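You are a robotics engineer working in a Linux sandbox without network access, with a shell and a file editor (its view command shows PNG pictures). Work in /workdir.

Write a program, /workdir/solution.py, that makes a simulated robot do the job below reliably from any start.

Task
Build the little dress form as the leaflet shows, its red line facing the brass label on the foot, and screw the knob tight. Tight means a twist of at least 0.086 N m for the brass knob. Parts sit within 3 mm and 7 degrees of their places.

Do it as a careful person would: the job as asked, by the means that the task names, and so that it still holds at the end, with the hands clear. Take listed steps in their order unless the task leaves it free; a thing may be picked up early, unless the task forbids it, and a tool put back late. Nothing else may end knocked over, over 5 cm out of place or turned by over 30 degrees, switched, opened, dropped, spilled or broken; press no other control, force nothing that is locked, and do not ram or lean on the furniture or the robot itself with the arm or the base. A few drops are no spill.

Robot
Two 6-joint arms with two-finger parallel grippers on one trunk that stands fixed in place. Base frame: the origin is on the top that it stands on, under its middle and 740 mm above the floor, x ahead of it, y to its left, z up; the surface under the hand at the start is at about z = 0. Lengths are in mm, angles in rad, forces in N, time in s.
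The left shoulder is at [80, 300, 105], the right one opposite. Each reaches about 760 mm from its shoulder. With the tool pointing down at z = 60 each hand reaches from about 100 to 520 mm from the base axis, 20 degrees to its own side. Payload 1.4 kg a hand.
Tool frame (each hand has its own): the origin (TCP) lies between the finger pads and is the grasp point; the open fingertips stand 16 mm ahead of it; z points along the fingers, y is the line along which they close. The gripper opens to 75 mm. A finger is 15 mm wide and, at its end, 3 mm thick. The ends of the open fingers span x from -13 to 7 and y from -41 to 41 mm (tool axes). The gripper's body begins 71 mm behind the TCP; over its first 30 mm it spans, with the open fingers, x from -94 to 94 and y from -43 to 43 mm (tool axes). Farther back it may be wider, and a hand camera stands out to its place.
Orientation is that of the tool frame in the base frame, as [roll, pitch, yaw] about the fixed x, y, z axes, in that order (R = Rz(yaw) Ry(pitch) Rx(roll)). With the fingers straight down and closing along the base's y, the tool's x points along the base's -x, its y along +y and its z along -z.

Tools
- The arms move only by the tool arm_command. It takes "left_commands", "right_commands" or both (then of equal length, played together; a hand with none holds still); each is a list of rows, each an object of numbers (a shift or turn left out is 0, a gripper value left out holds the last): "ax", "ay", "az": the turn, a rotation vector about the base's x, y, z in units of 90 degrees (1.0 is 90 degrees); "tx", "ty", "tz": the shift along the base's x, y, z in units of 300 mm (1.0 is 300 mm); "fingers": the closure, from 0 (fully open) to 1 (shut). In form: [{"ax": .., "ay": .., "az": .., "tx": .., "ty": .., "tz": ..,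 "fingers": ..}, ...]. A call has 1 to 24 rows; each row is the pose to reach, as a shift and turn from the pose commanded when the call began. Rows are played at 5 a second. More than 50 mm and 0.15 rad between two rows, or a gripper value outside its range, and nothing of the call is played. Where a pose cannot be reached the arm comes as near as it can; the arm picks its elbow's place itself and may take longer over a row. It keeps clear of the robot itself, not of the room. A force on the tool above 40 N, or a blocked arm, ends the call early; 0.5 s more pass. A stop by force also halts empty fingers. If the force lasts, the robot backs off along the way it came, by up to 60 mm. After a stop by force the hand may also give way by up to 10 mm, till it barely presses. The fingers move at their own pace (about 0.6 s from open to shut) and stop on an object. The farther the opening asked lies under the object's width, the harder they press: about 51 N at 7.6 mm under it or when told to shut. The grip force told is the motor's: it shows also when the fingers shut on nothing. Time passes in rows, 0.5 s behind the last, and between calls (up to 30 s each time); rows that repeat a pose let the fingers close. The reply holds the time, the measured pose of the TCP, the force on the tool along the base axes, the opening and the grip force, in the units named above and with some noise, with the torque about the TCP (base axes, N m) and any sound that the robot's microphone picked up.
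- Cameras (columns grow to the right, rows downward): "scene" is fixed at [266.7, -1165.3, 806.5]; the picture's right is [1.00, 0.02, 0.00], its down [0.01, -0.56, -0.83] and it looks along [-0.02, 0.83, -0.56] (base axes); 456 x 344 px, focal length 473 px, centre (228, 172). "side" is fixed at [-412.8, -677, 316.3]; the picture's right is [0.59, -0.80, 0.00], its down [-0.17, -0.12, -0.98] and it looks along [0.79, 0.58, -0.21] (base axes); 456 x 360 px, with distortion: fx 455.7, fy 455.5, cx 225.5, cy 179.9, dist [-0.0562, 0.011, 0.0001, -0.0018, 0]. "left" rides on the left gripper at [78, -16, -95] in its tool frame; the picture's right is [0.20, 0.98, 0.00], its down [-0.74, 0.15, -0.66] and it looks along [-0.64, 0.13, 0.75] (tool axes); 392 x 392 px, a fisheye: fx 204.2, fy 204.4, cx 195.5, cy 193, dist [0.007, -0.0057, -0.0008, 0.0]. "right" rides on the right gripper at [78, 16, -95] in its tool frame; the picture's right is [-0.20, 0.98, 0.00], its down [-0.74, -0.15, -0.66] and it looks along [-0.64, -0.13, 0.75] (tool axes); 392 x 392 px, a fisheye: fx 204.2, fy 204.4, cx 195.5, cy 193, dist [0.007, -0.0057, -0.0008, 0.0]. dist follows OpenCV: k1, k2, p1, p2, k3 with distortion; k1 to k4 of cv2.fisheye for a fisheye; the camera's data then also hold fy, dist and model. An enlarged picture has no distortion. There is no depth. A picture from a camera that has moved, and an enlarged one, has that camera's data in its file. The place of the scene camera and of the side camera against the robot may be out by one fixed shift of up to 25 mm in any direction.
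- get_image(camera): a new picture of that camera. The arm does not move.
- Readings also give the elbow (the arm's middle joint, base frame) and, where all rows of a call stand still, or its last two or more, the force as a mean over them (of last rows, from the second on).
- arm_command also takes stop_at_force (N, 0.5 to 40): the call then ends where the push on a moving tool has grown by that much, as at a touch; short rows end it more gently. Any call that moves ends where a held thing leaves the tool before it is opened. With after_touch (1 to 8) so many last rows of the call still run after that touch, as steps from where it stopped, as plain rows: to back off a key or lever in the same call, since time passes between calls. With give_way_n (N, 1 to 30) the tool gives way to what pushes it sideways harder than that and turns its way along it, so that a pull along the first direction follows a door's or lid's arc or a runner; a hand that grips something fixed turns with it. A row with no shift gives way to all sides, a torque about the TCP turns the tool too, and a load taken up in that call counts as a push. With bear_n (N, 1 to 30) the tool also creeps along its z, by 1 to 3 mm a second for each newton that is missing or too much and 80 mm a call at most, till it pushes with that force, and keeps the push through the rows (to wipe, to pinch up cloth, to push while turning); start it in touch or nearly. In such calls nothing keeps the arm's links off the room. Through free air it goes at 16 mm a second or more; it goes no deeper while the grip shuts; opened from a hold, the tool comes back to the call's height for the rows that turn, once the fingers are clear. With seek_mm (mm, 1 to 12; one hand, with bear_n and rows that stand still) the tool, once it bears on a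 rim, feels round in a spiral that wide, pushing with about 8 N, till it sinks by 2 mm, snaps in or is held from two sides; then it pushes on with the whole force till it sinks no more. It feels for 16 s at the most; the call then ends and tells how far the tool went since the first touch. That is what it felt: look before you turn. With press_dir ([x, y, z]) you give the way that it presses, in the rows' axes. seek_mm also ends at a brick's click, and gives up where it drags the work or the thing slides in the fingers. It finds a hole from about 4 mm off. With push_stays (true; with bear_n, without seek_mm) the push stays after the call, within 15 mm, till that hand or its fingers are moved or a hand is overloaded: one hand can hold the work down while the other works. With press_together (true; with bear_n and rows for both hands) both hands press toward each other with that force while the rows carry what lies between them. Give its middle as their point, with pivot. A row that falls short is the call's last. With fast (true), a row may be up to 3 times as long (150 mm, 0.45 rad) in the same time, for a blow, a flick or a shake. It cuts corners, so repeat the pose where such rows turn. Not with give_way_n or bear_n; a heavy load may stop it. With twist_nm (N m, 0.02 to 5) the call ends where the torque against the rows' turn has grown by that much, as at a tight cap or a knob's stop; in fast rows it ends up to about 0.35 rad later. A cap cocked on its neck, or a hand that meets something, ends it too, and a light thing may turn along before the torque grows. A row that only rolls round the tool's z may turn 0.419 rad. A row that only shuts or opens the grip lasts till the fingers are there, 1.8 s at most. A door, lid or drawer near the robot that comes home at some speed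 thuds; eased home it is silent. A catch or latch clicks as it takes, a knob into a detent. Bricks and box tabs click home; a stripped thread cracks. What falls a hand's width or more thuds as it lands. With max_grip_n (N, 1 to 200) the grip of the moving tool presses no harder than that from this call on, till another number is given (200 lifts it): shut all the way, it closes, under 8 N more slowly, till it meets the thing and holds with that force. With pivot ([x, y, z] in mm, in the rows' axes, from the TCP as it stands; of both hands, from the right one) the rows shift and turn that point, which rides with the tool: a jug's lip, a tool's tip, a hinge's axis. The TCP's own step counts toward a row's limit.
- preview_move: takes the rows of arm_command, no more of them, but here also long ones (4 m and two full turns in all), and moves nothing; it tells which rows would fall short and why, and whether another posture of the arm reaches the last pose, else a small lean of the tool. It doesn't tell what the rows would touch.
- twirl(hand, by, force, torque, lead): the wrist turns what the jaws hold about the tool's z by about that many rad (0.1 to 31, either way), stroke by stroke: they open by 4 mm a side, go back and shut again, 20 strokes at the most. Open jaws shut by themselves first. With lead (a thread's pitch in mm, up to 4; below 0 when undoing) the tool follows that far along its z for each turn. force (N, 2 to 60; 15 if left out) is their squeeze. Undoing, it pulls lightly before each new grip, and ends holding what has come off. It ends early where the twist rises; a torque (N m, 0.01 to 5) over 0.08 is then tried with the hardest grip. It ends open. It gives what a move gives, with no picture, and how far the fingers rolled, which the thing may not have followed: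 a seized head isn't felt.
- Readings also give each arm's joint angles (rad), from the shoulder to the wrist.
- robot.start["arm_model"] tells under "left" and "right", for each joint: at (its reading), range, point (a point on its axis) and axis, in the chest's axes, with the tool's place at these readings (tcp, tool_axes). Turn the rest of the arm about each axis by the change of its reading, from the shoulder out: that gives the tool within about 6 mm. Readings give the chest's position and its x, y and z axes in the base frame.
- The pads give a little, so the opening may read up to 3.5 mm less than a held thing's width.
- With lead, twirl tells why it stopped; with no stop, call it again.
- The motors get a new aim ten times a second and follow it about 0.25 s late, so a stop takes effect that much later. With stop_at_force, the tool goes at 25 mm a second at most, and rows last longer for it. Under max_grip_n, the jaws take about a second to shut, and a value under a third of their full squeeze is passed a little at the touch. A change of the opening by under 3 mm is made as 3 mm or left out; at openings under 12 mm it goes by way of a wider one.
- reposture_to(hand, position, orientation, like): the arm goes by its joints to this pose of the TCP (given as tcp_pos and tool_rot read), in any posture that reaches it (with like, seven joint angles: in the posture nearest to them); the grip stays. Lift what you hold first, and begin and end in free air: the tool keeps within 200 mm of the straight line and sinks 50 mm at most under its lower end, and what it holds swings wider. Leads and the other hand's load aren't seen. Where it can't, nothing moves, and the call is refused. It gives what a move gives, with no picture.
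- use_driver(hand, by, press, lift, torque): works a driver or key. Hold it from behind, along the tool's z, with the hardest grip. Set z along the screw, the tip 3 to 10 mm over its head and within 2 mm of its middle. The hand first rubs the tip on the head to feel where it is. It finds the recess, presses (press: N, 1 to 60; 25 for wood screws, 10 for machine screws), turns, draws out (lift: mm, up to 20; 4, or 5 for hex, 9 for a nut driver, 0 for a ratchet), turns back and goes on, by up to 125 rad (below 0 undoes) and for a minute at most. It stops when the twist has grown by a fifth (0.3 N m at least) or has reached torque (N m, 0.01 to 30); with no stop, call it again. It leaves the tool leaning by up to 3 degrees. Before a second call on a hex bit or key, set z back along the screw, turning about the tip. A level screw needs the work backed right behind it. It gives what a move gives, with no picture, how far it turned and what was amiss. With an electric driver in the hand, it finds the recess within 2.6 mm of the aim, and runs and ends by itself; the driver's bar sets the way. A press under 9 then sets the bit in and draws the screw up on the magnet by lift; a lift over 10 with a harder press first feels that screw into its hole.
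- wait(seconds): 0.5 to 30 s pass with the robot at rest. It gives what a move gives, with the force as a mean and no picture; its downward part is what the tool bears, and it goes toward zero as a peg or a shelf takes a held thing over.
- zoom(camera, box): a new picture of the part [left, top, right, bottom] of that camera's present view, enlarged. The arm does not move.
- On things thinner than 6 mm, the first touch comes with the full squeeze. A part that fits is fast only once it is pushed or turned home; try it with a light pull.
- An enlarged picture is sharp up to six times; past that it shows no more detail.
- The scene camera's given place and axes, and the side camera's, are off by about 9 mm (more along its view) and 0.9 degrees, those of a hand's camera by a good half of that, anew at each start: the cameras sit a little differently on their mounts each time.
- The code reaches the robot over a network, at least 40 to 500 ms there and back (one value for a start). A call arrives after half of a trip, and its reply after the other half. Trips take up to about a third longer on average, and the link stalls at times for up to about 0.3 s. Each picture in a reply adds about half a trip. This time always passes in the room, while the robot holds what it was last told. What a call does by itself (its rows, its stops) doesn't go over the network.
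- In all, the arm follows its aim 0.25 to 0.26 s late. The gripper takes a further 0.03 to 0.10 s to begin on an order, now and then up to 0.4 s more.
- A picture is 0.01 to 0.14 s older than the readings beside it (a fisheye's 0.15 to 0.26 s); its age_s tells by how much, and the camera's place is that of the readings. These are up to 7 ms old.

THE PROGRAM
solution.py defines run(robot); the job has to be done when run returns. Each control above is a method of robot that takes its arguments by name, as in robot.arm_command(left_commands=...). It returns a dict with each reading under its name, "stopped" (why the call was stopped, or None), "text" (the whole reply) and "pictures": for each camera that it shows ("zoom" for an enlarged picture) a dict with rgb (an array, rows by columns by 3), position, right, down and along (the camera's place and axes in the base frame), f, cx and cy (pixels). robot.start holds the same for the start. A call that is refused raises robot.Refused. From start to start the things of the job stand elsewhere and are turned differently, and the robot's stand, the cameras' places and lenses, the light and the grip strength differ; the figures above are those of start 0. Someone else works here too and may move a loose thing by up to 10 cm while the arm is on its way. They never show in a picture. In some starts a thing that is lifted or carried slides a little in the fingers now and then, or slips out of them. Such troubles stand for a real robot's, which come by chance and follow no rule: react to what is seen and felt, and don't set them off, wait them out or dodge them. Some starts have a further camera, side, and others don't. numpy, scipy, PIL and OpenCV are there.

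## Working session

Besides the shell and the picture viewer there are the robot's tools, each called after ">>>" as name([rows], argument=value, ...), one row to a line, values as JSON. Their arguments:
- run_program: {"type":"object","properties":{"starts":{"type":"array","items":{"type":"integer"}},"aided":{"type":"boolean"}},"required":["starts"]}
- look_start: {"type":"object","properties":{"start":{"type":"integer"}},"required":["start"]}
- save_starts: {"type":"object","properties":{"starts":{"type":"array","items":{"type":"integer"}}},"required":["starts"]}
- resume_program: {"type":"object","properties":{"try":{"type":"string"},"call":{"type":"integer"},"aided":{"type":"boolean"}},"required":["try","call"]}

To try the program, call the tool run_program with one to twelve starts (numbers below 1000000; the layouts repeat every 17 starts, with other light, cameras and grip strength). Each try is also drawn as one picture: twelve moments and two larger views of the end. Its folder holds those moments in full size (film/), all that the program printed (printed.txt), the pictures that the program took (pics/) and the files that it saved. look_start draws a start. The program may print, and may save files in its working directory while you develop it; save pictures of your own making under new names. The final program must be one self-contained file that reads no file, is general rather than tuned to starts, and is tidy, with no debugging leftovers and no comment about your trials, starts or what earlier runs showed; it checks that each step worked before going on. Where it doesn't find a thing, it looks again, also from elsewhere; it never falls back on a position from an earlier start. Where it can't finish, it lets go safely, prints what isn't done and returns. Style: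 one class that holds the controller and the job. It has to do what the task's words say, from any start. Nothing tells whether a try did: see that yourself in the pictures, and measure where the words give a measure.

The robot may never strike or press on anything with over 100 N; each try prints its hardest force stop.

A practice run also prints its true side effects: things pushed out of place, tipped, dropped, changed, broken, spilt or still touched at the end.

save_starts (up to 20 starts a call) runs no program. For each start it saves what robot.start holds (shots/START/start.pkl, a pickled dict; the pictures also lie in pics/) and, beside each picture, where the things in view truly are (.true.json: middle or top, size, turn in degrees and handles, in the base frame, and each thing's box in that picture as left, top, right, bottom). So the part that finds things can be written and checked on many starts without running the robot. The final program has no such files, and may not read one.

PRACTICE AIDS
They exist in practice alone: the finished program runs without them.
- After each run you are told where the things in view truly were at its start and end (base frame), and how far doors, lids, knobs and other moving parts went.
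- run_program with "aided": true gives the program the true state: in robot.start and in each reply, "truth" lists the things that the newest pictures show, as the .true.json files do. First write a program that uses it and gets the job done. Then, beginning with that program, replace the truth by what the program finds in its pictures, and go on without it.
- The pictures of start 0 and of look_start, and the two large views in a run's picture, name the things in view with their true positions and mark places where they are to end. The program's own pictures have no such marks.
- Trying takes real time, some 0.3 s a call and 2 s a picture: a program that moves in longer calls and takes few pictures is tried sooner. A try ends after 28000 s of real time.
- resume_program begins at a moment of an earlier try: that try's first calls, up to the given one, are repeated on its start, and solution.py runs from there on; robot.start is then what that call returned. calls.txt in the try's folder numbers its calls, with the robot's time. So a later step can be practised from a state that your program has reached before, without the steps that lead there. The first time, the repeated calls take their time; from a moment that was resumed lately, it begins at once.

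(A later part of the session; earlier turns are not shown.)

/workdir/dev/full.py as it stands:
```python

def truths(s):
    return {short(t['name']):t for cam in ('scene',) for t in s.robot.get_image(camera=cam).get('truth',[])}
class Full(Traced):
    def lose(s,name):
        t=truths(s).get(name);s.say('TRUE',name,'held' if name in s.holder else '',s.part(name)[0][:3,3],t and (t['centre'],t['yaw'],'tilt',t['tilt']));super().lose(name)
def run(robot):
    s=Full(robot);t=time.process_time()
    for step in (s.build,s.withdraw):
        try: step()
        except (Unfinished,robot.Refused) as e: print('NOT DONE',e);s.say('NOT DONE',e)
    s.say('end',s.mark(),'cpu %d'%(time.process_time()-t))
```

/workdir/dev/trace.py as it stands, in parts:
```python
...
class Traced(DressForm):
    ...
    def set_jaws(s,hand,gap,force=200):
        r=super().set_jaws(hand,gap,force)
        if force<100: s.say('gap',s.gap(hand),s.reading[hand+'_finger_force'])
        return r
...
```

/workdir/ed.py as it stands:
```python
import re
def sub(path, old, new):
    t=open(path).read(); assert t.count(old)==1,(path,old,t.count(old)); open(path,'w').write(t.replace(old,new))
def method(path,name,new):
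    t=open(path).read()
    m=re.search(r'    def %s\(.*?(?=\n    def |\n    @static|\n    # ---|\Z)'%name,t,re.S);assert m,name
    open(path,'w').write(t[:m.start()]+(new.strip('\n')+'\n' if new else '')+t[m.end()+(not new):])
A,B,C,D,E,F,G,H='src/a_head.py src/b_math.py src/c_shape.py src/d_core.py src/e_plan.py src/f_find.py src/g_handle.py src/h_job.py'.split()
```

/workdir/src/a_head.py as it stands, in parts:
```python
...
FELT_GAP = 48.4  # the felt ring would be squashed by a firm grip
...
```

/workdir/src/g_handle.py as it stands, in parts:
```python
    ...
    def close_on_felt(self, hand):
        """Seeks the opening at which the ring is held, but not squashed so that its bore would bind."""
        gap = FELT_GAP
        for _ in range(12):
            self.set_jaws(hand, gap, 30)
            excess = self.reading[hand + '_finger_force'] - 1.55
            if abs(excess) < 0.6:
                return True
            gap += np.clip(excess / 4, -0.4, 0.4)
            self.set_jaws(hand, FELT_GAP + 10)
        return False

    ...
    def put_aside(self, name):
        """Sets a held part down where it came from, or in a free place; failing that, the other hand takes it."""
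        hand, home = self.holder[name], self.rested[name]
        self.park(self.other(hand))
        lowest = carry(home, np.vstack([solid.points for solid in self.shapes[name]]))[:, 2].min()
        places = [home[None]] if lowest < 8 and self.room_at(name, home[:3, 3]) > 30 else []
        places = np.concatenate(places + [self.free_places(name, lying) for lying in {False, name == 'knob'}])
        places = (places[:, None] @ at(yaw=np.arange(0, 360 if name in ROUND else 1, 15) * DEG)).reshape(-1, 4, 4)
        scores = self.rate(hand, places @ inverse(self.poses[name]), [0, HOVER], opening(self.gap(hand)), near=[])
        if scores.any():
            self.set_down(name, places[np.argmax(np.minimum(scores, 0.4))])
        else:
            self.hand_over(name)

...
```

```bash
cd /workdir && for f in runs/0[5-9]*_start*/log.txt; do grep -v '^ *p[0-9]' $f | grep -B6 'lose ring' | grep 'gap\|TRUE\|put_on\|STOPPED\|SOUND\|pick' | cut -c1-130 | sed 's/; the commanded.*//; s/  */ /g' | tr '\n' '|' | sed "s#^#${f:5:12} #; s/$/\n/"; done | cut -c1-330
```

```text
059_start66/  82 pick ring #56| 96 TRUE ring [114.75 66.16 -0.02] ([134.0, 164.0, 9.0], 39.0, 'tilt', 0)|
059_start67/  74 pick ring #59| 91 TRUE ring [ 465.97 -100. -0.04] ([493.0, -152.0, 9.0], -8.0, 'tilt', 0)| 121 STOPPED stopped in row 9 (left hand): the force on the tool passed its limit at 40 N (the readings are from after the stop| 123 TRUE plate [ 411.41 -210.64 0. ] ([416.0, -207.0, 11.0], -91.0, 'tilt', 0)| 123 TRUE ring 
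061_start74/  103 gap 49.0 1.4| 104 put_on ring #70| 112 STOPPED stopped in row 17 (right hand): the held thing left the tool| 112 SOUND heard: thud| 116 TRUE ring held [183.97 156.8 107.58] ([247.0, 127.0, 21.0], -162.0, 'tilt', 32)|
062_start87/  1349 gap 48.3 2.4| 1353 STOPPED stopped in row 4 (right hand): the held thing left the tool| 1354 gap 48.6 1.7| 1364 TRUE ring held [ 444.07 -277.2 33.64] ([445.0, -278.0, 9.0], -165.0, 'tilt', 0)| 1374 TRUE ring [ 444.15 -277.76 0. ] ([445.0, -278.0, 9.0], -165.0, 'tilt', 0)| 1382 TRUE ring [ 444.3 -278.39 0. ] ([
062_start88/  977 gap 47.7 3.3| 981 gap 49.0 2.2| 985 gap 48.3 3.3| 988 gap 49.6 1.9| 997 TRUE ring held [272.7 -63.99 83.7 ] ([273.0, -65.0, 9.0], -120.0, 'tilt', 0)| 1018 TRUE ring [273.51 -62.85 0. ] ([273.0, -65.0, 9.0], -120.0, 'tilt', 0)| 1026 TRUE ring [272.65 -62.95 0. ] ([273.0, -65.0, 9.0], -120.0, 'tilt', 0)| 1979 gap
062_start92/  840 gap 48.5 2.7| 843 STOPPED stopped in row 2 (left hand): the held thing left the tool| 843 gap 48.5 2.1| 854 SOUND heard: thud| 854 TRUE ring held [ 300.9 -195.36 160.11] ([267.0, -165.0, 9.0], 167.0, 'tilt', 180)| 872 TRUE ring [ 264.56 -169.97 0. ] ([267.0, -165.0, 9.0], 167.0, 'tilt', 180)| 880 TRUE ring [ 26
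062_start96/  982 STOPPED stopped in row 1 (right hand): the held thing left the tool| 983 gap 47.7 3.2| 986 STOPPED stopped in row 3 (right hand): the held thing left the tool| 987 gap 49.1 2.1| 998 TRUE ring held [ 401.48 -280.09 79.98] ([436.0, -285.0, 25.0], -3.0, 'tilt', 90)| 1010 TRUE ring [ 438.52 -282.9 26.87] ([436.0, -
069_start110  90 gap 48.2 0.7| 93 STOPPED stopped in row 3 (right hand): the held thing left the tool| 94 gap 46.6 2.7| 98 gap 46.8 2.4| 102 gap 48.8 1.0| 104 TRUE ring held [179.71 39.68 36.87] ([180.0, 40.0, 46.0], 26.0, 'tilt', 0)|
069_start98/  83 pick ring #55| 94 TRUE ring [240.4 12.79 -0.02] ([271.0, -73.0, 9.0], -70.0, 'tilt', 0)|
```

```bash
cd /workdir && cat > p2.py <<'E'
from ed import *
sub(G,'''            excess = self.reading[hand + '_finger_force'] - 1.55
            if abs(excess) < 0.6:''','''            excess = self.reading[hand + '_finger_force'] - 1.65
            if abs(excess) < 0.5:''')
sub(G,'''        hand, home = self.holder[name], self.rested[name]
''','''        hand, home = self.holder[name], self.rested[name]
        if name == 'ring':
            self.set_jaws(hand, FELT_GAP - 5, 30)  # its bore need not stay round for this
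''')
E
PYTHONPATH=. python p2.py; ./mk dev/tools.py dev/trace.py dev/full.py
```

```text
(no output)
```

>>> run_program(starts=[111,112,113,114,115,116,117,118,119,120,121,122], aided=true)

```text
start 111: the program ran to its end; ended at 1807 s after 1320 calls; force stops 0; side effects: none; picture: runs/070_start111/film.png
truly, at the start (base frame, mm): iron foot middle [318.0, -103.0, 42.0], turned 5.0 degrees; felt ring middle [149.0, -372.0, 9.0], turned -1.0 degrees; turned sleeve middle [430.0, -61.0, 18.0], turned 61.0 degrees; oval plate middle [453.0, -164.0, 11.0], turned -78.0 degrees; seat section middle [344.0, 318.0, 18.0], turned 79.0 degrees; hip section middle [502.0, -285.0, 19.0], turned 102.0 degrees; waist section middle [342.0, 209.0, 18.0], turned 164.0 degrees; midriff section middle [420.0, -469.0, 18.0], turned 27.0 degrees; bust section middle [119.0, 146.0, 20.0], turned 149.0 degrees; shoulder section middle [379.0, -303.0, 36.0], turned -97.0 degrees; neck section middle [161.0, -55.0, 9.0], turned 106.0 degrees; neck disc middle [330.0, 34.0, 5.0], turned 172.0 degrees; brass knob middle [393.0, 107.0, 11.0], turned -86.0 degrees; leaflet middle [653.0, 226.0, 133.0], turned -90.0 degrees; figure card middle [658.0, -186.0, 120.0], turned -86.0 degrees
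truly, at the end (base frame, mm): iron foot middle [318.0, -103.0, 42.0], turned 5.0 degrees; felt ring middle [319.0, -103.0, 29.0], turned -61.0 degrees; turned sleeve middle [319.0, -102.0, 56.0], turned 54.0 degrees; oval plate middle [318.0, -103.0, 85.0], turned -174.0 degrees; seat section middle [318.0, -100.0, 104.0], turned 6.0 degrees; hip section middle [318.0, -100.0, 131.0], turned 4.0 degrees; waist section middle [317.0, -101.0, 158.0], turned 5.0 degrees; midriff section middle [317.0, -103.0, 184.0], turned 5.0 degrees; bust section middle [318.0, -105.0, 212.0], turned 5.0 degrees; shoulder section middle [318.0, -104.0, 258.0], turned 5.0 degrees; neck section middle [318.0, -101.0, 262.0], turned 58.0 degrees; neck disc middle [317.0, -102.0, 276.0], turned 173.0 degrees; brass knob middle [318.0, -102.0, 295.0], turned 120.0 degrees

start 112: the program ran to its end; ended at 2076 s after 1279 calls; force stops 0; side effects: none; picture: runs/070_start112/film.png
truly, at the start (base frame, mm): iron foot middle [134.0, 128.0, 42.0], turned -157.0 degrees; felt ring middle [330.0, -180.0, 9.0], turned -92.0 degrees; turned sleeve middle [267.0, 74.0, 18.0], turned -105.0 degrees; oval plate middle [372.0, -41.0, 11.0], turned -35.0 degrees; seat section middle [244.0, 582.0, 18.0], turned -34.0 degrees; hip section middle [438.0, -158.0, 19.0], turned -77.0 degrees; waist section middle [273.0, 269.0, 18.0], turned -77.0 degrees; midriff section middle [342.0, 110.0, 18.0], turned 116.0 degrees; bust section middle [421.0, 450.0, 20.0], turned 180.0 degrees; shoulder section middle [182.0, -29.0, 36.0], turned -55.0 degrees; neck section middle [424.0, 114.0, 9.0], turned -75.0 degrees; neck disc middle [160.0, 255.0, 5.0], turned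 -74.0 degrees; brass knob middle [482.0, 83.0, 11.0], turned -145.0 degrees; leaflet middle [609.0, 470.0, 133.0], turned -90.0 degrees; figure card middle [620.0, -58.0, 120.0], turned -90.0 degrees
truly, at the end (base frame, mm): iron foot middle [134.0, 128.0, 42.0], turned -158.0 degrees; felt ring middle [134.0, 128.0, 29.0], turned -26.0 degrees; turned sleeve middle [134.0, 128.0, 56.0], turned -103.0 degrees; oval plate middle [134.0, 127.0, 85.0], turned 22.0 degrees; seat section middle [135.0, 125.0, 104.0], turned -158.0 degrees; hip section middle [135.0, 125.0, 131.0], turned -160.0 degrees; waist section middle [135.0, 126.0, 158.0], turned -159.0 degrees; midriff section middle [134.0, 128.0, 184.0], turned -159.0 degrees; bust section middle [133.0, 130.0, 212.0], turned -159.0 degrees; shoulder section middle [134.0, 129.0, 258.0], turned -159.0 degrees; neck section middle [135.0, 127.0, 262.0], turned -35.0 degrees; neck disc middle [135.0, 127.0, 276.0], turned -77.0 degrees; brass knob middle [135.0, 127.0, 295.0], turned -98.0 degrees

start 113: the program ran to its end; ended at 1895 s after 1358 calls; force stops 0; side effects: none; picture: runs/070_start113/film.png
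truly, at the start (base frame, mm): iron foot middle [325.0, -13.0, 42.0], turned -88.0 degrees; felt ring middle [316.0, -376.0, 9.0], turned 156.0 degrees; turned sleeve middle [148.0, 212.0, 18.0], turned 122.0 degrees; oval plate middle [409.0, -238.0, 11.0], turned 86.0 degrees; seat section middle [267.0, 452.0, 18.0], turned 150.0 degrees; hip section middle [307.0, -169.0, 19.0], turned -179.0 degrees; waist section middle [186.0, 117.0, 18.0], turned 145.0 degrees; midriff section middle [519.0, -9.0, 18.0], turned -143.0 degrees; bust section middle [424.0, 309.0, 20.0], turned -79.0 degrees; shoulder section middle [182.0, -77.0, 36.0], turned 91.0 degrees; neck section middle [339.0, 255.0, 9.0], turned 159.0 degrees; neck disc middle [382.0, 82.0, 5.0], turned -5.0 degrees; brass knob middle [430.0, 150.0, 11.0], turned -17.0 degrees; figure card middle [550.0, -241.0, 120.0], turned -90.0 degrees; leaflet middle [579.0, 297.0, 133.0], turned -88.0 degrees
truly, at the end (base frame, mm): iron foot middle [325.0, -13.0, 42.0], turned -88.0 degrees; felt ring middle [325.0, -14.0, 29.0], turned -153.0 degrees; turned sleeve middle [325.0, -13.0, 56.0], turned 26.0 degrees; oval plate middle [325.0, -13.0, 85.0], turned 92.0 degrees; seat section middle [326.0, -13.0, 104.0], turned -87.0 degrees; hip section middle [326.0, -13.0, 131.0], turned -89.0 degrees; waist section middle [325.0, -13.0, 158.0], turned -89.0 degrees; midriff section middle [323.0, -13.0, 184.0], turned -88.0 degrees; bust section middle [321.0, -13.0, 212.0], turned -87.0 degrees; shoulder section middle [322.0, -13.0, 258.0], turned -87.0 degrees; neck section middle [324.0, -12.0, 262.0], turned 146.0 degrees; neck disc middle [323.0, -13.0, 276.0], turned 19.0 degrees; brass knob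 middle [324.0, -13.0, 295.0], turned -139.0 degrees

start 114: the program ran to its end; ended at 2067 s after 1410 calls; force stops 0; side effects: none; picture: runs/070_start114/film.png
truly, at the start (base frame, mm): iron foot middle [184.0, -38.0, 42.0], turned 40.0 degrees; felt ring middle [399.0, -31.0, 9.0], turned 1.0 degrees; turned sleeve middle [241.0, 135.0, 18.0], turned 38.0 degrees; oval plate middle [31.0, -118.0, 11.0], turned 101.0 degrees; seat section middle [241.0, 423.0, 18.0], turned -95.0 degrees; hip section middle [177.0, -370.0, 19.0], turned 145.0 degrees; waist section middle [340.0, 207.0, 18.0], turned -132.0 degrees; midriff section middle [362.0, -274.0, 18.0], turned 52.0 degrees; bust section middle [335.0, 328.0, 20.0], turned -118.0 degrees; shoulder section middle [204.0, -184.0, 36.0], turned 9.0 degrees; neck section middle [105.0, 144.0, 9.0], turned -83.0 degrees; neck disc middle [334.0, 96.0, 5.0], turned 69.0 degrees; brass knob middle [386.0, -115.0, 11.0], turned 68.0 degrees; leaflet middle [559.0, 320.0, 133.0], turned -90.0 degrees; figure card middle [567.0, -195.0, 120.0], turned -92.0 degrees
truly, at the end (base frame, mm): iron foot middle [184.0, -38.0, 42.0], turned 40.0 degrees; felt ring middle [185.0, -39.0, 29.0], turned -14.0 degrees; turned sleeve middle [185.0, -38.0, 56.0], turned -108.0 degrees; oval plate middle [184.0, -38.0, 85.0], turned -142.0 degrees; seat section middle [183.0, -37.0, 104.0], turned 39.0 degrees; hip section middle [183.0, -37.0, 131.0], turned 37.0 degrees; waist section middle [183.0, -37.0, 158.0], turned 37.0 degrees; midriff section middle [185.0, -38.0, 184.0], turned 37.0 degrees; bust section middle [185.0, -40.0, 212.0], turned 38.0 degrees; shoulder section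 middle [185.0, -39.0, 258.0], turned 40.0 degrees; neck section middle [184.0, -37.0, 262.0], turned -117.0 degrees; neck disc middle [183.0, -37.0, 276.0], turned 49.0 degrees; brass knob middle [184.0, -38.0, 295.0], turned -102.0 degrees

start 115: the program ran to its end; ended at 1964 s after 1251 calls; force stops 0; side effects: none; picture: runs/070_start115/film.png
truly, at the start (base frame, mm): iron foot middle [298.0, 233.0, 42.0], turned -90.0 degrees; felt ring middle [233.0, 15.0, 9.0], turned -71.0 degrees; turned sleeve middle [459.0, 181.0, 18.0], turned 88.0 degrees; oval plate middle [402.0, 84.0, 11.0], turned 103.0 degrees; seat section middle [361.0, 446.0, 18.0], turned -113.0 degrees; hip section middle [132.0, 43.0, 19.0], turned 32.0 degrees; waist section middle [483.0, 303.0, 18.0], turned 51.0 degrees; midriff section middle [260.0, -226.0, 18.0], turned -131.0 degrees; bust section middle [482.0, 444.0, 20.0], turned -92.0 degrees; shoulder section middle [487.0, -88.0, 36.0], turned 2.0 degrees; neck section middle [309.0, 338.0, 9.0], turned 100.0 degrees; neck disc middle [198.0, 313.0, 5.0], turned 162.0 degrees; brass knob middle [510.0, 85.0, 11.0], turned 115.0 degrees; leaflet middle [659.0, 420.0, 133.0], turned -90.0 degrees; figure card middle [668.0, -142.0, 120.0], turned -93.0 degrees
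truly, at the end (base frame, mm): iron foot middle [298.0, 233.0, 42.0], turned -90.0 degrees; felt ring middle [298.0, 232.0, 29.0], turned -32.0 degrees; turned sleeve middle [298.0, 233.0, 56.0], turned 87.0 degrees; oval plate middle [298.0, 233.0, 85.0], turned 89.0 degrees; seat section middle [299.0, 233.0, 104.0], turned -91.0 degrees; hip section middle [299.0, 233.0, 131.0], turned -93.0 degrees; waist section middle [298.0, 233.0, 158.0], turned -92.0 degrees; midriff section middle [296.0, 233.0, 184.0], turned -90.0 degrees; bust section middle [295.0, 234.0, 212.0], turned -90.0 degrees; shoulder section middle [296.0, 233.0, 258.0], turned -90.0 degrees; neck section middle [298.0, 234.0, 262.0], turned 135.0 degrees; neck disc middle [299.0, 233.0, 276.0], turned 162.0 degrees; brass knob middle [298.0, 233.0, 295.0], turned 129.0 degrees

start 116: the program ran to its end; ended at 2648 s after 1423 calls; force stops 0; side effects: none; picture: runs/070_start116/film.png
truly, at the start (base frame, mm): iron foot middle [392.0, 109.0, 42.0], turned 81.0 degrees; felt ring middle [175.0, 79.0, 9.0], turned -136.0 degrees; turned sleeve middle [479.0, -9.0, 18.0], turned -49.0 degrees; oval plate middle [259.0, -217.0, 11.0], turned -134.0 degrees; seat section middle [387.0, 436.0, 18.0], turned 118.0 degrees; hip section middle [403.0, -275.0, 19.0], turned -78.0 degrees; waist section middle [204.0, 191.0, 18.0], turned 70.0 degrees; midriff section middle [464.0, -88.0, 18.0], turned 176.0 degrees; bust section middle [268.0, 364.0, 20.0], turned -109.0 degrees; shoulder section middle [294.0, -47.0, 36.0], turned -25.0 degrees; neck section middle [424.0, 230.0, 9.0], turned 68.0 degrees; neck disc middle [410.0, 319.0, 5.0], turned -122.0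 degrees; leaflet middle [571.0, 523.0, 133.0], turned -89.0 degrees; figure card middle [634.0, -91.0, 120.0], turned -91.0 degrees
truly, at the end (base frame, mm): iron foot middle [392.0, 109.0, 42.0], turned 81.0 degrees; felt ring middle [392.0, 110.0, 29.0], turned -164.0 degrees; oval plate middle [392.0, 109.0, 85.0], turned -98.0 degrees; seat section middle [389.0, 110.0, 104.0], turned 82.0 degrees; hip section middle [389.0, 110.0, 131.0], turned 82.0 degrees; waist section middle [390.0, 109.0, 158.0], turned 83.0 degrees; midriff section middle [422.0, -79.0, 32.0], turned 144.0 degrees; bust section middle [268.0, 364.0, 20.0], turned -109.0 degrees; shoulder section middle [294.0, -47.0, 36.0], turned -25.0 degrees; neck section middle [424.0, 230.0, 9.0], turned 68.0 degrees; neck disc middle [410.0, 319.0, 5.0], turned -122.0 degrees
NOT DONE the midriff cannot be put on the stack

start 117: the program ran to its end; ended at 1849 s after 1247 calls; force stops 0; side effects: none; picture: runs/070_start117/film.png
truly, at the start (base frame, mm): iron foot middle [274.0, 119.0, 42.0], turned -2.0 degrees; felt ring middle [117.0, 68.0, 9.0], turned 39.0 degrees; turned sleeve middle [452.0, 278.0, 18.0], turned 31.0 degrees; oval plate middle [446.0, -287.0, 11.0], turned -118.0 degrees; seat section middle [336.0, 309.0, 18.0], turned -57.0 degrees; hip section middle [301.0, -14.0, 19.0], turned -163.0 degrees; waist section middle [424.0, -26.0, 18.0], turned -179.0 degrees; midriff section middle [229.0, -156.0, 18.0], turned 15.0 degrees; bust section middle [408.0, 437.0, 20.0], turned -94.0 degrees; shoulder section middle [217.0, -359.0, 36.0], turned 6.0 degrees; neck section middle [205.0, 13.0, 9.0], turned 135.0 degrees; neck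 disc middle [439.0, 129.0, 5.0], turned -165.0 degrees; brass knob middle [329.0, -89.0, 11.0], turned -165.0 degrees; leaflet middle [605.0, 363.0, 133.0], turned -90.0 degrees; figure card middle [611.0, -60.0, 120.0], turned -86.0 degrees
truly, at the end (base frame, mm): iron foot middle [274.0, 118.0, 42.0], turned -2.0 degrees; felt ring middle [275.0, 119.0, 29.0], turned 7.0 degrees; turned sleeve middle [274.0, 118.0, 56.0], turned 3.0 degrees; oval plate middle [274.0, 118.0, 85.0], turned 179.0 degrees; seat section middle [274.0, 120.0, 104.0], turned 0.0 degrees; hip section middle [274.0, 120.0, 131.0], turned -2.0 degrees; waist section middle [274.0, 119.0, 158.0], turned 0.0 degrees; midriff section middle [274.0, 117.0, 184.0], turned 0.0 degrees; bust section middle [275.0, 115.0, 212.0], turned -1.0 degrees; shoulder section middle [275.0, 116.0, 258.0], turned -2.0 degrees; neck section middle [275.0, 118.0, 262.0], turned 173.0 degrees; neck disc middle [275.0, 118.0, 276.0], turned 69.0 degrees; brass knob middle [275.0, 118.0, 295.0], turned -137.0 degrees

start 118: the program ran to its end; ended at 1976 s after 1380 calls; force stops 0; side effects: none; picture: runs/070_start118/film.png
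truly, at the start (base frame, mm): iron foot middle [377.0, 244.0, 42.0], turned 0.0 degrees; felt ring middle [473.0, -82.0, 9.0], turned -11.0 degrees; turned sleeve middle [431.0, 485.0, 18.0], turned 114.0 degrees; oval plate middle [416.0, -207.0, 11.0], turned -91.0 degrees; seat section middle [218.0, 269.0, 18.0], turned 9.0 degrees; hip section middle [342.0, 98.0, 19.0], turned -167.0 degrees; waist section middle [455.0, 38.0, 18.0], turned 56.0 degrees; midriff section middle [163.0, -89.0, 18.0], turned -19.0 degrees; bust section middle [502.0, 241.0, 20.0], turned 127.0 degrees; shoulder section middle [209.0, 123.0, 36.0], turned -169.0 degrees; neck section middle [532.0, 121.0, 9.0], turned 60.0 degrees; neck disc middle [324.0, 365.0, 5.0], turned -75.0 degrees; brass knob middle [386.0, -70.0, 11.0], turned -138.0 degrees; leaflet middle [663.0, 401.0, 133.0], turned -89.0 degrees; figure card middle [650.0, -97.0, 120.0], turned -97.0 degrees
truly, at the end (base frame, mm): iron foot middle [377.0, 244.0, 42.0], turned 0.0 degrees; felt ring middle [378.0, 244.0, 29.0], turned 19.0 degrees; turned sleeve middle [378.0, 243.0, 56.0], turned 66.0 degrees; oval plate middle [377.0, 244.0, 85.0], turned -1.0 degrees; seat section middle [376.0, 246.0, 104.0], turned -1.0 degrees; hip section middle [376.0, 246.0, 131.0], turned -3.0 degrees; waist section middle [376.0, 244.0, 158.0], turned -4.0 degrees; midriff section middle [376.0, 242.0, 184.0], turned -3.0 degrees; bust section middle [376.0, 240.0, 212.0], turned -2.0 degrees; shoulder section middle [376.0, 241.0, 258.0], turned -2.0 degrees; neck section middle [377.0, 243.0, 262.0], turned 68.0 degrees; neck disc middle [376.0, 243.0, 276.0], turned -81.0 degrees; brass knob middle [376.0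, 243.0, 295.0], turned -145.0 degrees

start 119: the program ran to its end; ended at 1931 s after 1346 calls; force stops 0; side effects: none; picture: runs/070_start119/film.png
truly, at the start (base frame, mm): iron foot middle [349.0, -125.0, 42.0], turned 43.0 degrees; felt ring middle [518.0, -171.0, 9.0], turned -58.0 degrees; turned sleeve middle [225.0, -64.0, 18.0], turned 122.0 degrees; oval plate middle [243.0, 67.0, 11.0], turned -122.0 degrees; seat section middle [385.0, 365.0, 18.0], turned 20.0 degrees; hip section middle [407.0, -287.0, 19.0], turned 139.0 degrees; waist section middle [551.0, -76.0, 18.0], turned 98.0 degrees; midriff section middle [185.0, -246.0, 18.0], turned 168.0 degrees; bust section middle [465.0, 114.0, 20.0], turned -89.0 degrees; shoulder section middle [197.0, -402.0, 36.0], turned -118.0 degrees; neck section middle [334.0, 228.0, 9.0], turned 90.0 degrees; neck disc middle [510.0, 232.0, 5.0], turned 18.0 degrees; brass knob middle [377.0, -394.0, 11.0], turned -67.0 degrees; leaflet middle [655.0, 259.0, 133.0], turned -91.0 degrees; figure card middle [667.0, -283.0, 120.0], turned -93.0 degrees
truly, at the end (base frame, mm): iron foot middle [349.0, -125.0, 42.0], turned 42.0 degrees; felt ring middle [350.0, -125.0, 29.0], turned -50.0 degrees; turned sleeve middle [349.0, -124.0, 56.0], turned 103.0 degrees; oval plate middle [349.0, -124.0, 85.0], turned -139.0 degrees; seat section middle [348.0, -123.0, 104.0], turned 41.0 degrees; hip section middle [348.0, -123.0, 131.0], turned 39.0 degrees; waist section middle [349.0, -123.0, 158.0], turned 40.0 degrees; midriff section middle [350.0, -125.0, 184.0], turned 40.0 degrees; bust section middle [351.0, -126.0, 212.0], turned 41.0 degrees; shoulder section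 middle [350.0, -126.0, 258.0], turned 41.0 degrees; neck section middle [349.0, -124.0, 262.0], turned 58.0 degrees; neck disc middle [348.0, -123.0, 276.0], turned -18.0 degrees; brass knob middle [348.0, -124.0, 295.0], turned -169.0 degrees

start 120: the program ran to its end; ended at 2153 s after 1404 calls; force stops 0; side effects: none; picture: runs/070_start120/film.png
truly, at the start (base frame, mm): iron foot middle [261.0, 35.0, 42.0], turned -140.0 degrees; felt ring middle [528.0, 95.0, 9.0], turned -1.0 degrees; turned sleeve middle [250.0, 184.0, 18.0], turned -48.0 degrees; oval plate middle [228.0, -146.0, 11.0], turned -134.0 degrees; seat section middle [381.0, 430.0, 18.0], turned -6.0 degrees; hip section middle [471.0, -51.0, 19.0], turned 40.0 degrees; waist section middle [434.0, 177.0, 18.0], turned -107.0 degrees; midriff section middle [152.0, -297.0, 18.0], turned 78.0 degrees; bust section middle [328.0, 192.0, 20.0], turned 77.0 degrees; shoulder section middle [419.0, 68.0, 36.0], turned 152.0 degrees; neck section middle [242.0, 334.0, 9.0], turned 20.0 degrees; neck disc middle [392.0, 361.0, 5.0], turned -14.0 degrees; brass knob middle [381.0, -77.0, 11.0], turned 53.0 degrees; leaflet middle [633.0, 379.0, 133.0], turned -85.0 degrees; figure card middle [649.0, -138.0, 120.0], turned -99.0 degrees
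truly, at the end (base frame, mm): iron foot middle [273.0, -35.0, 42.0], turned -142.0 degrees; felt ring middle [273.0, -36.0, 29.0], turned -29.0 degrees; turned sleeve middle [273.0, -35.0, 56.0], turned -65.0 degrees; oval plate middle [273.0, -35.0, 85.0], turned -138.0 degrees; seat section middle [274.0, -36.0, 104.0], turned -138.0 degrees; hip section middle [274.0, -37.0, 131.0], turned -140.0 degrees; waist section middle [273.0, -36.0, 158.0], turned -139.0 degrees; midriff section middle [272.0, -34.0, 184.0], turned -140.0 degrees; bust section middle [271.0, -32.0, 212.0], turned -139.0 degrees; shoulder section middle [272.0, -33.0, 258.0], turned -139.0 degrees; neck section middle [274.0, -35.0, 262.0], turned -83.0 degrees; neck disc middle [273.0, -35.0, 276.0], turned 86.0 degrees; brass knob middle [274.0, -35.0, 295.0], turned 117.0 degrees

start 121: the program ran to its end; ended at 2010 s after 1252 calls; force stops 0; side effects: none; picture: runs/070_start121/film.png
truly, at the start (base frame, mm): iron foot middle [324.0, 233.0, 42.0], turned -167.0 degrees; felt ring middle [382.0, 5.0, 9.0], turned 169.0 degrees; turned sleeve middle [426.0, 113.0, 18.0], turned 175.0 degrees; oval plate middle [180.0, -22.0, 11.0], turned -76.0 degrees; seat section middle [360.0, 421.0, 18.0], turned -158.0 degrees; hip section middle [422.0, -152.0, 19.0], turned -18.0 degrees; waist section middle [462.0, 279.0, 18.0], turned -83.0 degrees; midriff section middle [270.0, -158.0, 18.0], turned -13.0 degrees; bust section middle [237.0, 367.0, 20.0], turned -4.0 degrees; shoulder section middle [256.0, -251.0, 36.0], turned -14.0 degrees; neck section middle [211.0, 87.0, 9.0], turned -103.0 degrees; neck disc middle [198.0, 214.0, 5.0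], turned 35.0 degrees; brass knob middle [481.0, 144.0, 11.0], turned -117.0 degrees; figure card middle [595.0, -188.0, 120.0], turned -93.0 degrees; leaflet middle [643.0, 451.0, 133.0], turned -92.0 degrees
truly, at the end (base frame, mm): iron foot middle [324.0, 233.0, 42.0], turned -167.0 degrees; felt ring middle [324.0, 233.0, 29.0], turned -161.0 degrees; oval plate middle [324.0, 233.0, 85.0], turned 14.0 degrees; seat section middle [324.0, 231.0, 104.0], turned -166.0 degrees; hip section middle [324.0, 231.0, 131.0], turned -169.0 degrees; waist section middle [324.0, 233.0, 158.0], turned -169.0 degrees; midriff section middle [324.0, 234.0, 184.0], turned -168.0 degrees; bust section middle [323.0, 236.0, 212.0], turned -167.0 degrees; shoulder section middle [324.0, 235.0, 258.0], turned -165.0 degrees; neck section middle [325.0, 233.0, 262.0], turned -42.0 degrees; neck disc middle [325.0, 233.0, 276.0], turned -173.0 degrees; brass knob middle [324.0, 233.0, 295.0], turned 148.0 degrees

start 122: the program ran to its end; ended at 1539 s after 1040 calls; force stops 0; side effects: none; picture: runs/070_start122/film.png
truly, at the start (base frame, mm): iron foot middle [221.0, 195.0, 42.0], turned -150.0 degrees; felt ring middle [489.0, 79.0, 9.0], turned -88.0 degrees; turned sleeve middle [468.0, 207.0, 18.0], turned 9.0 degrees; oval plate middle [223.0, 24.0, 11.0], turned 8.0 degrees; seat section middle [257.0, 469.0, 18.0], turned 86.0 degrees; hip section middle [421.0, -103.0, 19.0], turned -77.0 degrees; waist section middle [398.0, 93.0, 18.0], turned -102.0 degrees; midriff section middle [161.0, -173.0, 18.0], turned -85.0 degrees; bust section middle [379.0, 211.0, 20.0], turned -117.0 degrees; shoulder section middle [280.0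, -279.0, 36.0], turned 5.0 degrees; neck section middle [552.0, 155.0, 9.0], turned 63.0 degrees; neck disc middle [305.0, 336.0, 5.0], turned -30.0 degrees; brass knob middle [308.0, 18.0, 11.0], turned 32.0 degrees; leaflet middle [665.0, 429.0, 133.0], turned -90.0 degrees; figure card middle [652.0, -71.0, 120.0], turned -96.0 degrees
truly, at the end (base frame, mm): iron foot middle [201.0, 245.0, 42.0], turned -171.0 degrees; felt ring middle [201.0, 245.0, 29.0], turned -46.0 degrees; turned sleeve middle [201.0, 245.0, 56.0], turned 30.0 degrees; oval plate middle [201.0, 245.0, 85.0], turned 10.0 degrees; seat section middle [201.0, 243.0, 104.0], turned -170.0 degrees; hip section middle [201.0, 243.0, 131.0], turned -168.0 degrees; waist section middle [201.0, 244.0, 158.0], turned -169.0 degrees; midriff section middle [201.0, 246.0, 184.0], turned -168.0 degrees; bust section middle [200.0, 248.0, 212.0], turned -167.0 degrees; shoulder section middle [201.0, 247.0, 258.0], turned -165.0 degrees; neck section middle [552.0, 155.0, 9.0], turned 63.0 degrees; neck disc middle [305.0, 336.0, 5.0], turned -30.0 degrees; brass knob middle [308.0, 18.0, 11.0], turned 32.0 degrees
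NOT DONE the neck cannot be put on the stack
```

```bash
cd /workdir && ./sm 070
```

```text
== 111:   1807 end #1320 cpu 109 |  SOUND x1, STOPPED x5, lose knob x2, move! x1, pick! x1, rock x1, still_held! x2,
 inspect twists [ 0.5  1.3 -0.6  0.4  0.2  0.4  0.6] [-0.39  0.38] max 0.7 knob 115 true [-0.09  1.  ] max 1.5 yaws [1, 1, -1, 0, 0, 0, 0]
== 112:   2076 end #1279 cpu 98 |  rock x1, take_view! x8,
 inspect twists [-0.5 -0.6 -2.1 -1.4 -1.1 -0.6 -0.9] [-0.17  0.57] max 0.6 knob 61 true [-0.34  1.07] max 1.2 yaws [0, 0, -2, -1, -1, -1, -1]
== 113:   1895 end #1358 cpu 109 |  STOPPED x8, confirm! x1, lose ring x1, pick! x2, rock x1,
 inspect twists [-0.6  0.3 -1.5 -1.2 -0.7  1.   1. ] [ 0.03 -0.61] max 1.0 knob 308 true [-0.14 -1.  ] max 1.2 yaws [0, 1, -1, -1, 0, 1, 1]
== 114:   2066 end #1410 cpu 118 |  SOUND x2, STOPPED x6, confirm! x1, lose knob x1, lose sleeve x2, move! x2, pick! x1, rock x2, still_held! x2,
 inspect twists [-1.7 -0.9 -2.6 -2.8 -1.8 -1.5 -0.2] [-0.32  0.46] max 0.6 knob 218 true [0.12 0.59] max 0.9 yaws [-2, -1, -3, -3, -3, -2, 0]
== 115:   1964 end #1251 cpu 110 |  STOPPED x3, lose seat x1, move! x1, pick! x1, rock x1,
 inspect twists [-0.7 -1.3 -3.2 -1.7  0.2 -0.3  0.1] [ 0.58 -0.27] max 1.1 knob 219 true [-0. -0.] max 1.0 yaws [-1, -1, -3, -2, 0, 0, 0]
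== 116:   2648 end #1423 cpu 423 |  NOT DONE the midriff cannot be put on the stack x1, STOPPED x1, confirm! x1, lose midriff x18, lose seat x1, move! x1, pick! x11, still_held! x1,
== 117:   1849 end #1247 cpu 96 |  STOPPED x2, move! x1, rock x1, route! x1,
 inspect twists [ 1.7  2.  -0.3  1.5  1.5  1.   0.1] [ 0.37 -1.36] max 1.7 knob 225 true [1.07 0.04] max 1.1 yaws [1, 2, 0, 2, 2, 1, 0]
== 118:   1976 end #1380 cpu 125 |  STOPPED x4, align! x1, put_aside x1, rock x1, settle! x1,
 inspect twists [-1.4 -1.5 -3.2 -4.2 -3.2 -2.6 -2.6] [-0.68 -1.13] max 1.5 knob 217 true [-0.93 -1.  ] max 1.5 yaws [-1, -1, -3, -4, -3, -2, -2]
== 119:   1931 end #1346 cpu 113 |  lower! x1, rock x1,
 inspect twists [-0.3 -0.3 -2.1 -1.5 -1.1 -1.2 -0.7] [-0.44  1.27] max 1.3 knob 150 true [0.11 0.59] max 1.4 yaws [-1, -1, -3, -2, -2, -1, -1]
== 120:   2153 end #1404 cpu 116 |  STOPPED x6, align! x1, lose foot x1, put_aside x2, rock x1,
 inspect twists [2.7 3.2 1.  3.1 1.8 2.3 1.9] [-0.09 -0.49] max 1.2 knob 256 true [-0.55 -0.19] max 0.9 yaws [4, 4, 2, 3, 2, 3, 3]
== 121:   2010 end #1252 cpu 104 |  rock x1,
 inspect twists [ 1.2  0.4 -1.9 -2.5 -2.  -0.8  1.3] [-0.08 -0.49] max 0.9 knob 313 true [-0.52  0.05] max 1.0 yaws [1, 1, -2, -2, -1, 0, 2]
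== 122:   1539 end #1040 cpu 130 |  NOT DONE the neck cannot be put on the stack x1, STOPPED x3, lose foot x1, lose neck x29, lose ring x1, lower! x1, pick! x2, put_aside x1, take_view! x3,
```

```bash
cd /workdir && awk '/plan midriff/{f=1} f' runs/070_start116/log.txt | cut -c1-190 | head -120
```

```text
   664 plan midriff #450 [461.96 -88.4   -0.01] right tilt 27 w 50 score 0.51 table [240.  90.]
   664 pick midriff #450
   670  arrive right [ 0.44 -0.51  9.62]
        p134 r foot 0.96 midr 0.85
        p135 r midr 0.96
        p136 r midr 0.95
   687  gap 48.6 26.4
       p137 r midr 0.97
   689 set_down midriff #465
   692  STOPPED stopped in row 5 (right hand): the held thing left the tool; the commanded pose is now the measured one
   694  move FAILED right
        p138 r foot 0.99 shou 1.00 bust 0.91
   704  TRUE midriff held [241.81  92.28  41.71] ([422.0, -79.0, 32.0], 144.0, 'tilt', 83)
   704  lose midriff #474
   706  still_held FAILED midriff
   717 arrive right [-4.54  4.41  5.  ]
       p139 l foot 0.92 shou 0.98
   726 arrive right [ 6.39 -4.96 -7.22]
       p140 l wais 0.84 !midr 0.29
       p141 l wais 0.85 !midr 0.33
   729 seated False False
       p142 l
       p143 l <midr 417,-108 q0.76 t89L>
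       p144 r shou 0.99 foot 0.69
       p145 r <midr 405,-78 q0.41 t156>
       p146 r <midr 516,-168 q0.29 t156>
       p147 r shou 0.96 foot 0.70 neck 0.94
       p148 r <midr 405,-78 q0.53 t156L>
       p149 r <midr 519,-153 q0.28 t156>
       p150 r foot 0.78 shou 0.87 knob 0.88
       p151 r <midr 393,-48 q0.56 t89L>
       p152 r <midr 564,-129 q0.18 t0L>
       p153 r shou 0.98 foot 0.83
       p154 r <midr 444,-27 q0.45 t89L>
       p155 r <midr 420,-90 q0.68 t89L>
       p156 r <midr 531,-198 q0.23 t0L>
   775 arrive right [-4.6   2.57  8.41]
       p157 l shou 0.99
   785 arrive right [ 6.03 -4.35 -7.85]
       p158 l wais 0.99 !midr 0.10
       p159 l wais 1.00 !midr 0.31
   791 seated False False
       p160 l foot 0.89
       p161 l <midr 453,-87 q0.28 t0>
       p162 r
       p163 r <midr 552,-222 q0.11 t0L>
       p164 l foot 0.83 shou 0.97 neck 0.97 disc 1.00 knob 0.97
       p165 l <midr 402,-54 q0.32 t89L>
       p166 l foot 0.94 shou 1.00 neck 0.96 knob 0.83
       p167 l <midr 435,-138 q0.00 t0>
       p168 l <midr 573,42 q0.15 t0L>
       p169 l <midr 612,330 q0.28 t89L>
       p170 r
       p171 r foot 1.00 shou 0.86
       p172 r <midr 390,-48 q0.62 t89L>
       p173 r <midr 561,-177 q0.33 t0L>
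       p174 l wais 1.00 !midr 0.32
       p175 l wais 1.00 !midr 0.82
   860 seated False False
       p176 l
       p177 l <midr 429,-150 q0.38 t89>
       p178 l <midr 570,42 q0.26 t0L>
       p179 r shou 0.98 foot 0.78 neck 0.80
       p180 r <midr 405,-84 q0.45 t156L>
       p181 r <midr 447,-57 q0.39 t156>
       p182 r <midr 516,-180 q0.26 t156>
       p183 r
       p184 r <midr 426,-96 q0.83 t89L>
   885 examine midriff #562
   894  arrive right [ 1.38  1.49 -6.77]
        p185 r midr 0.65
   894  front midriff 1 sq 0.89 d 152 [] [] [0.01 0.01] [15 15]
   894 plan midriff #565 [435.96 -83.99  31.02] left tilt 21 w 50 score 0.53 table [240.  90.]
   894 pick midriff #565
   901  arrive right [-4.52  5.11  6.17]
        p186 l shou 1.00 foot 0.72 !midr 0.36 neck 0.87 knob 0.94 disc 0.89
        p187 l !midr 0.37
   910  TRUE midriff  [436.   -84.    31.02] ([422.0, -79.0, 32.0], 144.0, 'tilt', 83)
   910  lose midriff #573
       p188 l <midr 408,-78 q0.47 t156>
   910 pick FAILED midriff
       p189 l shou 0.92 foot 0.99
       p190 l <midr 438,-60 q0.51 t89L>
   927 arrive left [ 1.47  1.07 -8.43]
       p191 l wais 0.90 !midr 0.54
       p192 l wais 0.88 !midr 0.50
   927 seated False False
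       p193 l
       p194 l <midr 420,-114 q0.81 t89L>
   927 examine midriff #584
   937  arrive left [-3.18 -3.11  7.01]
        p195 r midr 0.63
   945  front midriff 1 sq 1.00 d 159 [] [] [0.01 0.01] [15 15]
   945 plan midriff #589 [437.57 -87.18  31.86] left tilt 27 w 22 score 0.43 table [240. 180.]
   945 pick midriff #589
   964  arrive left [ -4.43  -1.06 -13.01]
        p196 l shou 0.99 foot 0.66 !midr 0.23 knob 0.81
        p197 l !midr 0.21
   964  TRUE midriff  [437.56 -87.17  31.84] ([422.0, -79.0, 32.0], 144.0, 'tilt', 83)
   964  lose midriff #598
       p198 l <midr 399,-78 q0.47 t156>
       p199 l <midr 501,-33 q0.41 t89L>
   964 pick FAILED midriff
   976 arrive left [-2.98 -4.16  6.23]
       p200 r foot 0.85 shou 0.77 neck 0.90 knob 0.86
       p201 r <midr 402,-63 q0.51 t89L>
       p202 r <midr 564,-123 q0.23 t0L>
       p203 l wais 1.00 !midr 0.11
       p204 l wais 1.00 !midr 0.40
   998 seated False False
       p205 l foot 1.00 neck 0.98 disc 0.95 knob 0.94
       p206 l <midr 591,321 q0.23 t0L>
       p207 l <midr 483,306 q0.47 t89L>
       p208 r shou 0.95 foot 0.79
       p209 r <midr 435,-48 q0.61 t89L>
       p210 r <midr 423,-84 q0.76 t89L>
       p211 r <midr 537,-189 q0.24 t0L>
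       p212 r shou 0.94 foot 0.84
       p213 r <midr 426,-39 q0.81 t89L>
  1020 examine midriff #626
```

```bash
cd /workdir && awk '/plan neck/{f=1} f' runs/070_start122/log.txt | cut -c1-190 | head -40; grep map_table runs/070_start122/log.txt; grep 'plan\|lose' runs/070_start122/log.txt | head -24
```

```text
  1356 plan neck #911 [549.26 154.51   0.03] None None None
  1356 TRUE neck  [549.26 154.51   0.03] ([552.0, 155.0, 9.0], 63.0, 'tilt', 0)
  1356 lose neck #912
  1365 arrive right [-5.45  6.66  8.97]
       p232 l
       p233 l <neck 546,147 q0.98 t0>
  1370 plan neck #917 [549.5 154.2   0. ] None None None
  1370 TRUE neck  [549.5 154.2   0. ] ([552.0, 155.0, 9.0], 63.0, 'tilt', 0)
  1370 lose neck #918
  1373 arrive right [ 2.96 -4.46 -4.82]
       p234 l disc 0.97
       p235 l <neck 543,150 q0.98 t0>
  1375 plan neck #922 [548.95 155.14   0.  ] None None None
  1375 TRUE neck  [548.95 155.14   0.  ] ([552.0, 155.0, 9.0], 63.0, 'tilt', 0)
  1375 lose neck #923
  1378 arrive right [-4.77  3.94  8.87]
       p236 l
       p237 l <neck 540,153 q0.97 t0>
  1381 plan neck #927 [547.9  153.65   0.  ] None None None
  1381 TRUE neck  [547.9  153.65   0.  ] ([552.0, 155.0, 9.0], 63.0, 'tilt', 0)
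  1381 lose neck #928
       p238 l
       p239 l <neck 543,147 q0.97 t0>
  1387 plan neck #932 [548.72 153.6    0.  ] None None None
  1387 TRUE neck  [548.72 153.6    0.  ] ([552.0, 155.0, 9.0], 63.0, 'tilt', 0)
  1387 lose neck #933
       p240 l disc 1.00
       p241 l <neck 546,150 q1.00 t0>
  1393 plan neck #937 [549.66 154.16   0.  ] None None None
  1393 TRUE neck  [549.66 154.16   0.  ] ([552.0, 155.0, 9.0], 63.0, 'tilt', 0)
  1393 lose neck #938
       p242 l disc 0.92
       p243 l <neck 546,147 q0.97 t0>
  1398 plan neck #942 [549.01 154.24   0.  ] None None None
  1398 TRUE neck  [549.01 154.24   0.  ] ([552.0, 155.0, 9.0], 63.0, 'tilt', 0)
  1398 lose neck #943
       p244 l
       p245 l <neck 543,150 q0.97 t0>
  1403 plan neck #946 [548.78 154.     0.  ] None None None
  1403 TRUE neck  [548.78 154.     0.  ] ([552.0, 155.0, 9.0], 63.0, 'tilt', 0)
    74  map_table 747 [[559, -195, -105], [562, -108, -21], [568, -24, 63], [562, 219, 312], [562, 309, 402], [559, 399, 489], [559, 486, 576], [559, 573, 663], [574, 660, 750]]
    74 plan ring #54 [488.51  77.97   0.  ] right tilt 36 w 54 score 0.99 stack False
   111  lose foot #80
   156 plan ring #105 [486.72  78.24   0.02] right tilt 39 w 54 score 0.98 stack False
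   261 plan ring #186 [195.45 240.98  77.08] left tilt 18 w 54 score 0.94 stack False
   335 plan ring #226 [195.14 240.41  77.26] left tilt 21 w 54 score 0.94 stack False
   340  lose ring #232
   352 plan sleeve #242 [465.11 206.55  -0.02] left tilt 27 w 32 score 0.95 stack False
   441 plan plate #311 [220.95  18.86  -0.08] left tilt 33 w 54 score 0.91 stack False
   519 plan seat #359 [249.28 467.71   0.  ] left tilt 27 w 59 score 0.66 table [210.   0.]
   562 plan seat #384 [210.   0.   0.] left tilt 33 w 59 score 0.89 stack False
   652 plan hip #444 [ 419.   -105.68    0.02] right tilt 33 w 58 score 0.69 table [420. -30.]
   695 plan hip #470 [420. -30.   0.] left tilt 33 w 58 score 0.95 stack False
   809 plan waist #549 [393.66  90.57  -0.01] right tilt 33 w 52 score 0.70 table [420. -90.]
   855 plan waist #575 [420. -90.   0.] left tilt 39 w 52 score 0.93 stack False
   962 plan midriff #653 [ 162.56 -178.79   -0.01] right tilt 3 w 50 score 0.49 table [330. -90.]
  1001 plan midriff #677 [330. -90.   0.] left tilt 45 w 50 score 0.61 stack False
  1098 plan bust #742 [377.07 207.84   0.01] right tilt 45 w 58 score 0.45 table [330. -90.]
  1141 plan bust #767 [330. -90.   0.] right tilt 57 w 22 score 0.53 stack False
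  1248 plan shoulder #840 [ 280.96 -281.27    0.03] right tilt 3 w 54 score 0.41 table [420. -90.]
  1287 plan shoulder #864 [420. -90.   0.] right tilt 63 w 6 score 0.49 stack False
  1356 plan neck #911 [549.26 154.51   0.03] None None None
  1356 lose neck #912
  1370 plan neck #917 [549.5 154.2   0. ] None None None
  1370 lose neck #918
```

```bash
cd /workdir && python sh.py 70_116 143 145 155 184 185 187 190 194 195 197 210 213; grep -n "def resting_poses" -A22 src/c_shape.py
```

```text
86:def resting_poses(name, solids, tip):
87-    """A part's poses over the origin of the table when it is tipped by so many degrees, turned every way."""
88-    frame = at(roll=tip * DEG) @ at(z=-0.45 * HEIGHT[name])
89-    lowest = carry(frame, np.vstack([np.zeros(3)] + [solid.points for solid in solids]))[:, 2].min()
90-    yaws = np.arange(0, 1 if name in ROUND and tip % 180 == 0 else 360, 30) * DEG
91-    return at(z=-lowest, yaw=yaws) @ frame
92-
93-
94-def curl_for(name, frame):
95-    """How the hand comes to a part on the table and leaves it, in the terms of withdrawn()."""
96-    if np.hypot(*(np.abs(frame[:2, 3]) - JOINT_POINTS[0, :2])) < 115:
97-        return -0.006  # so near an arm's base there is no room straight above
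98-    return 0 if name in KEYED and abs(frame[2, 2]) < 0.7 else None  # a section on its side overhangs the way
99-
100-
101-def opening(width):
102-    """How far the jaws open to take something of that width."""
103-    return np.minimum(OPEN_GAP, width + 22)
104-
105-
106-def corner_distance(first, second):
107-    """The distance from a square corner, given those from its two faces; negative inside."""
108-    return np.hypot(first.clip(0), second.clip(0)) + np.maximum(first, second).clip(max=0)
```

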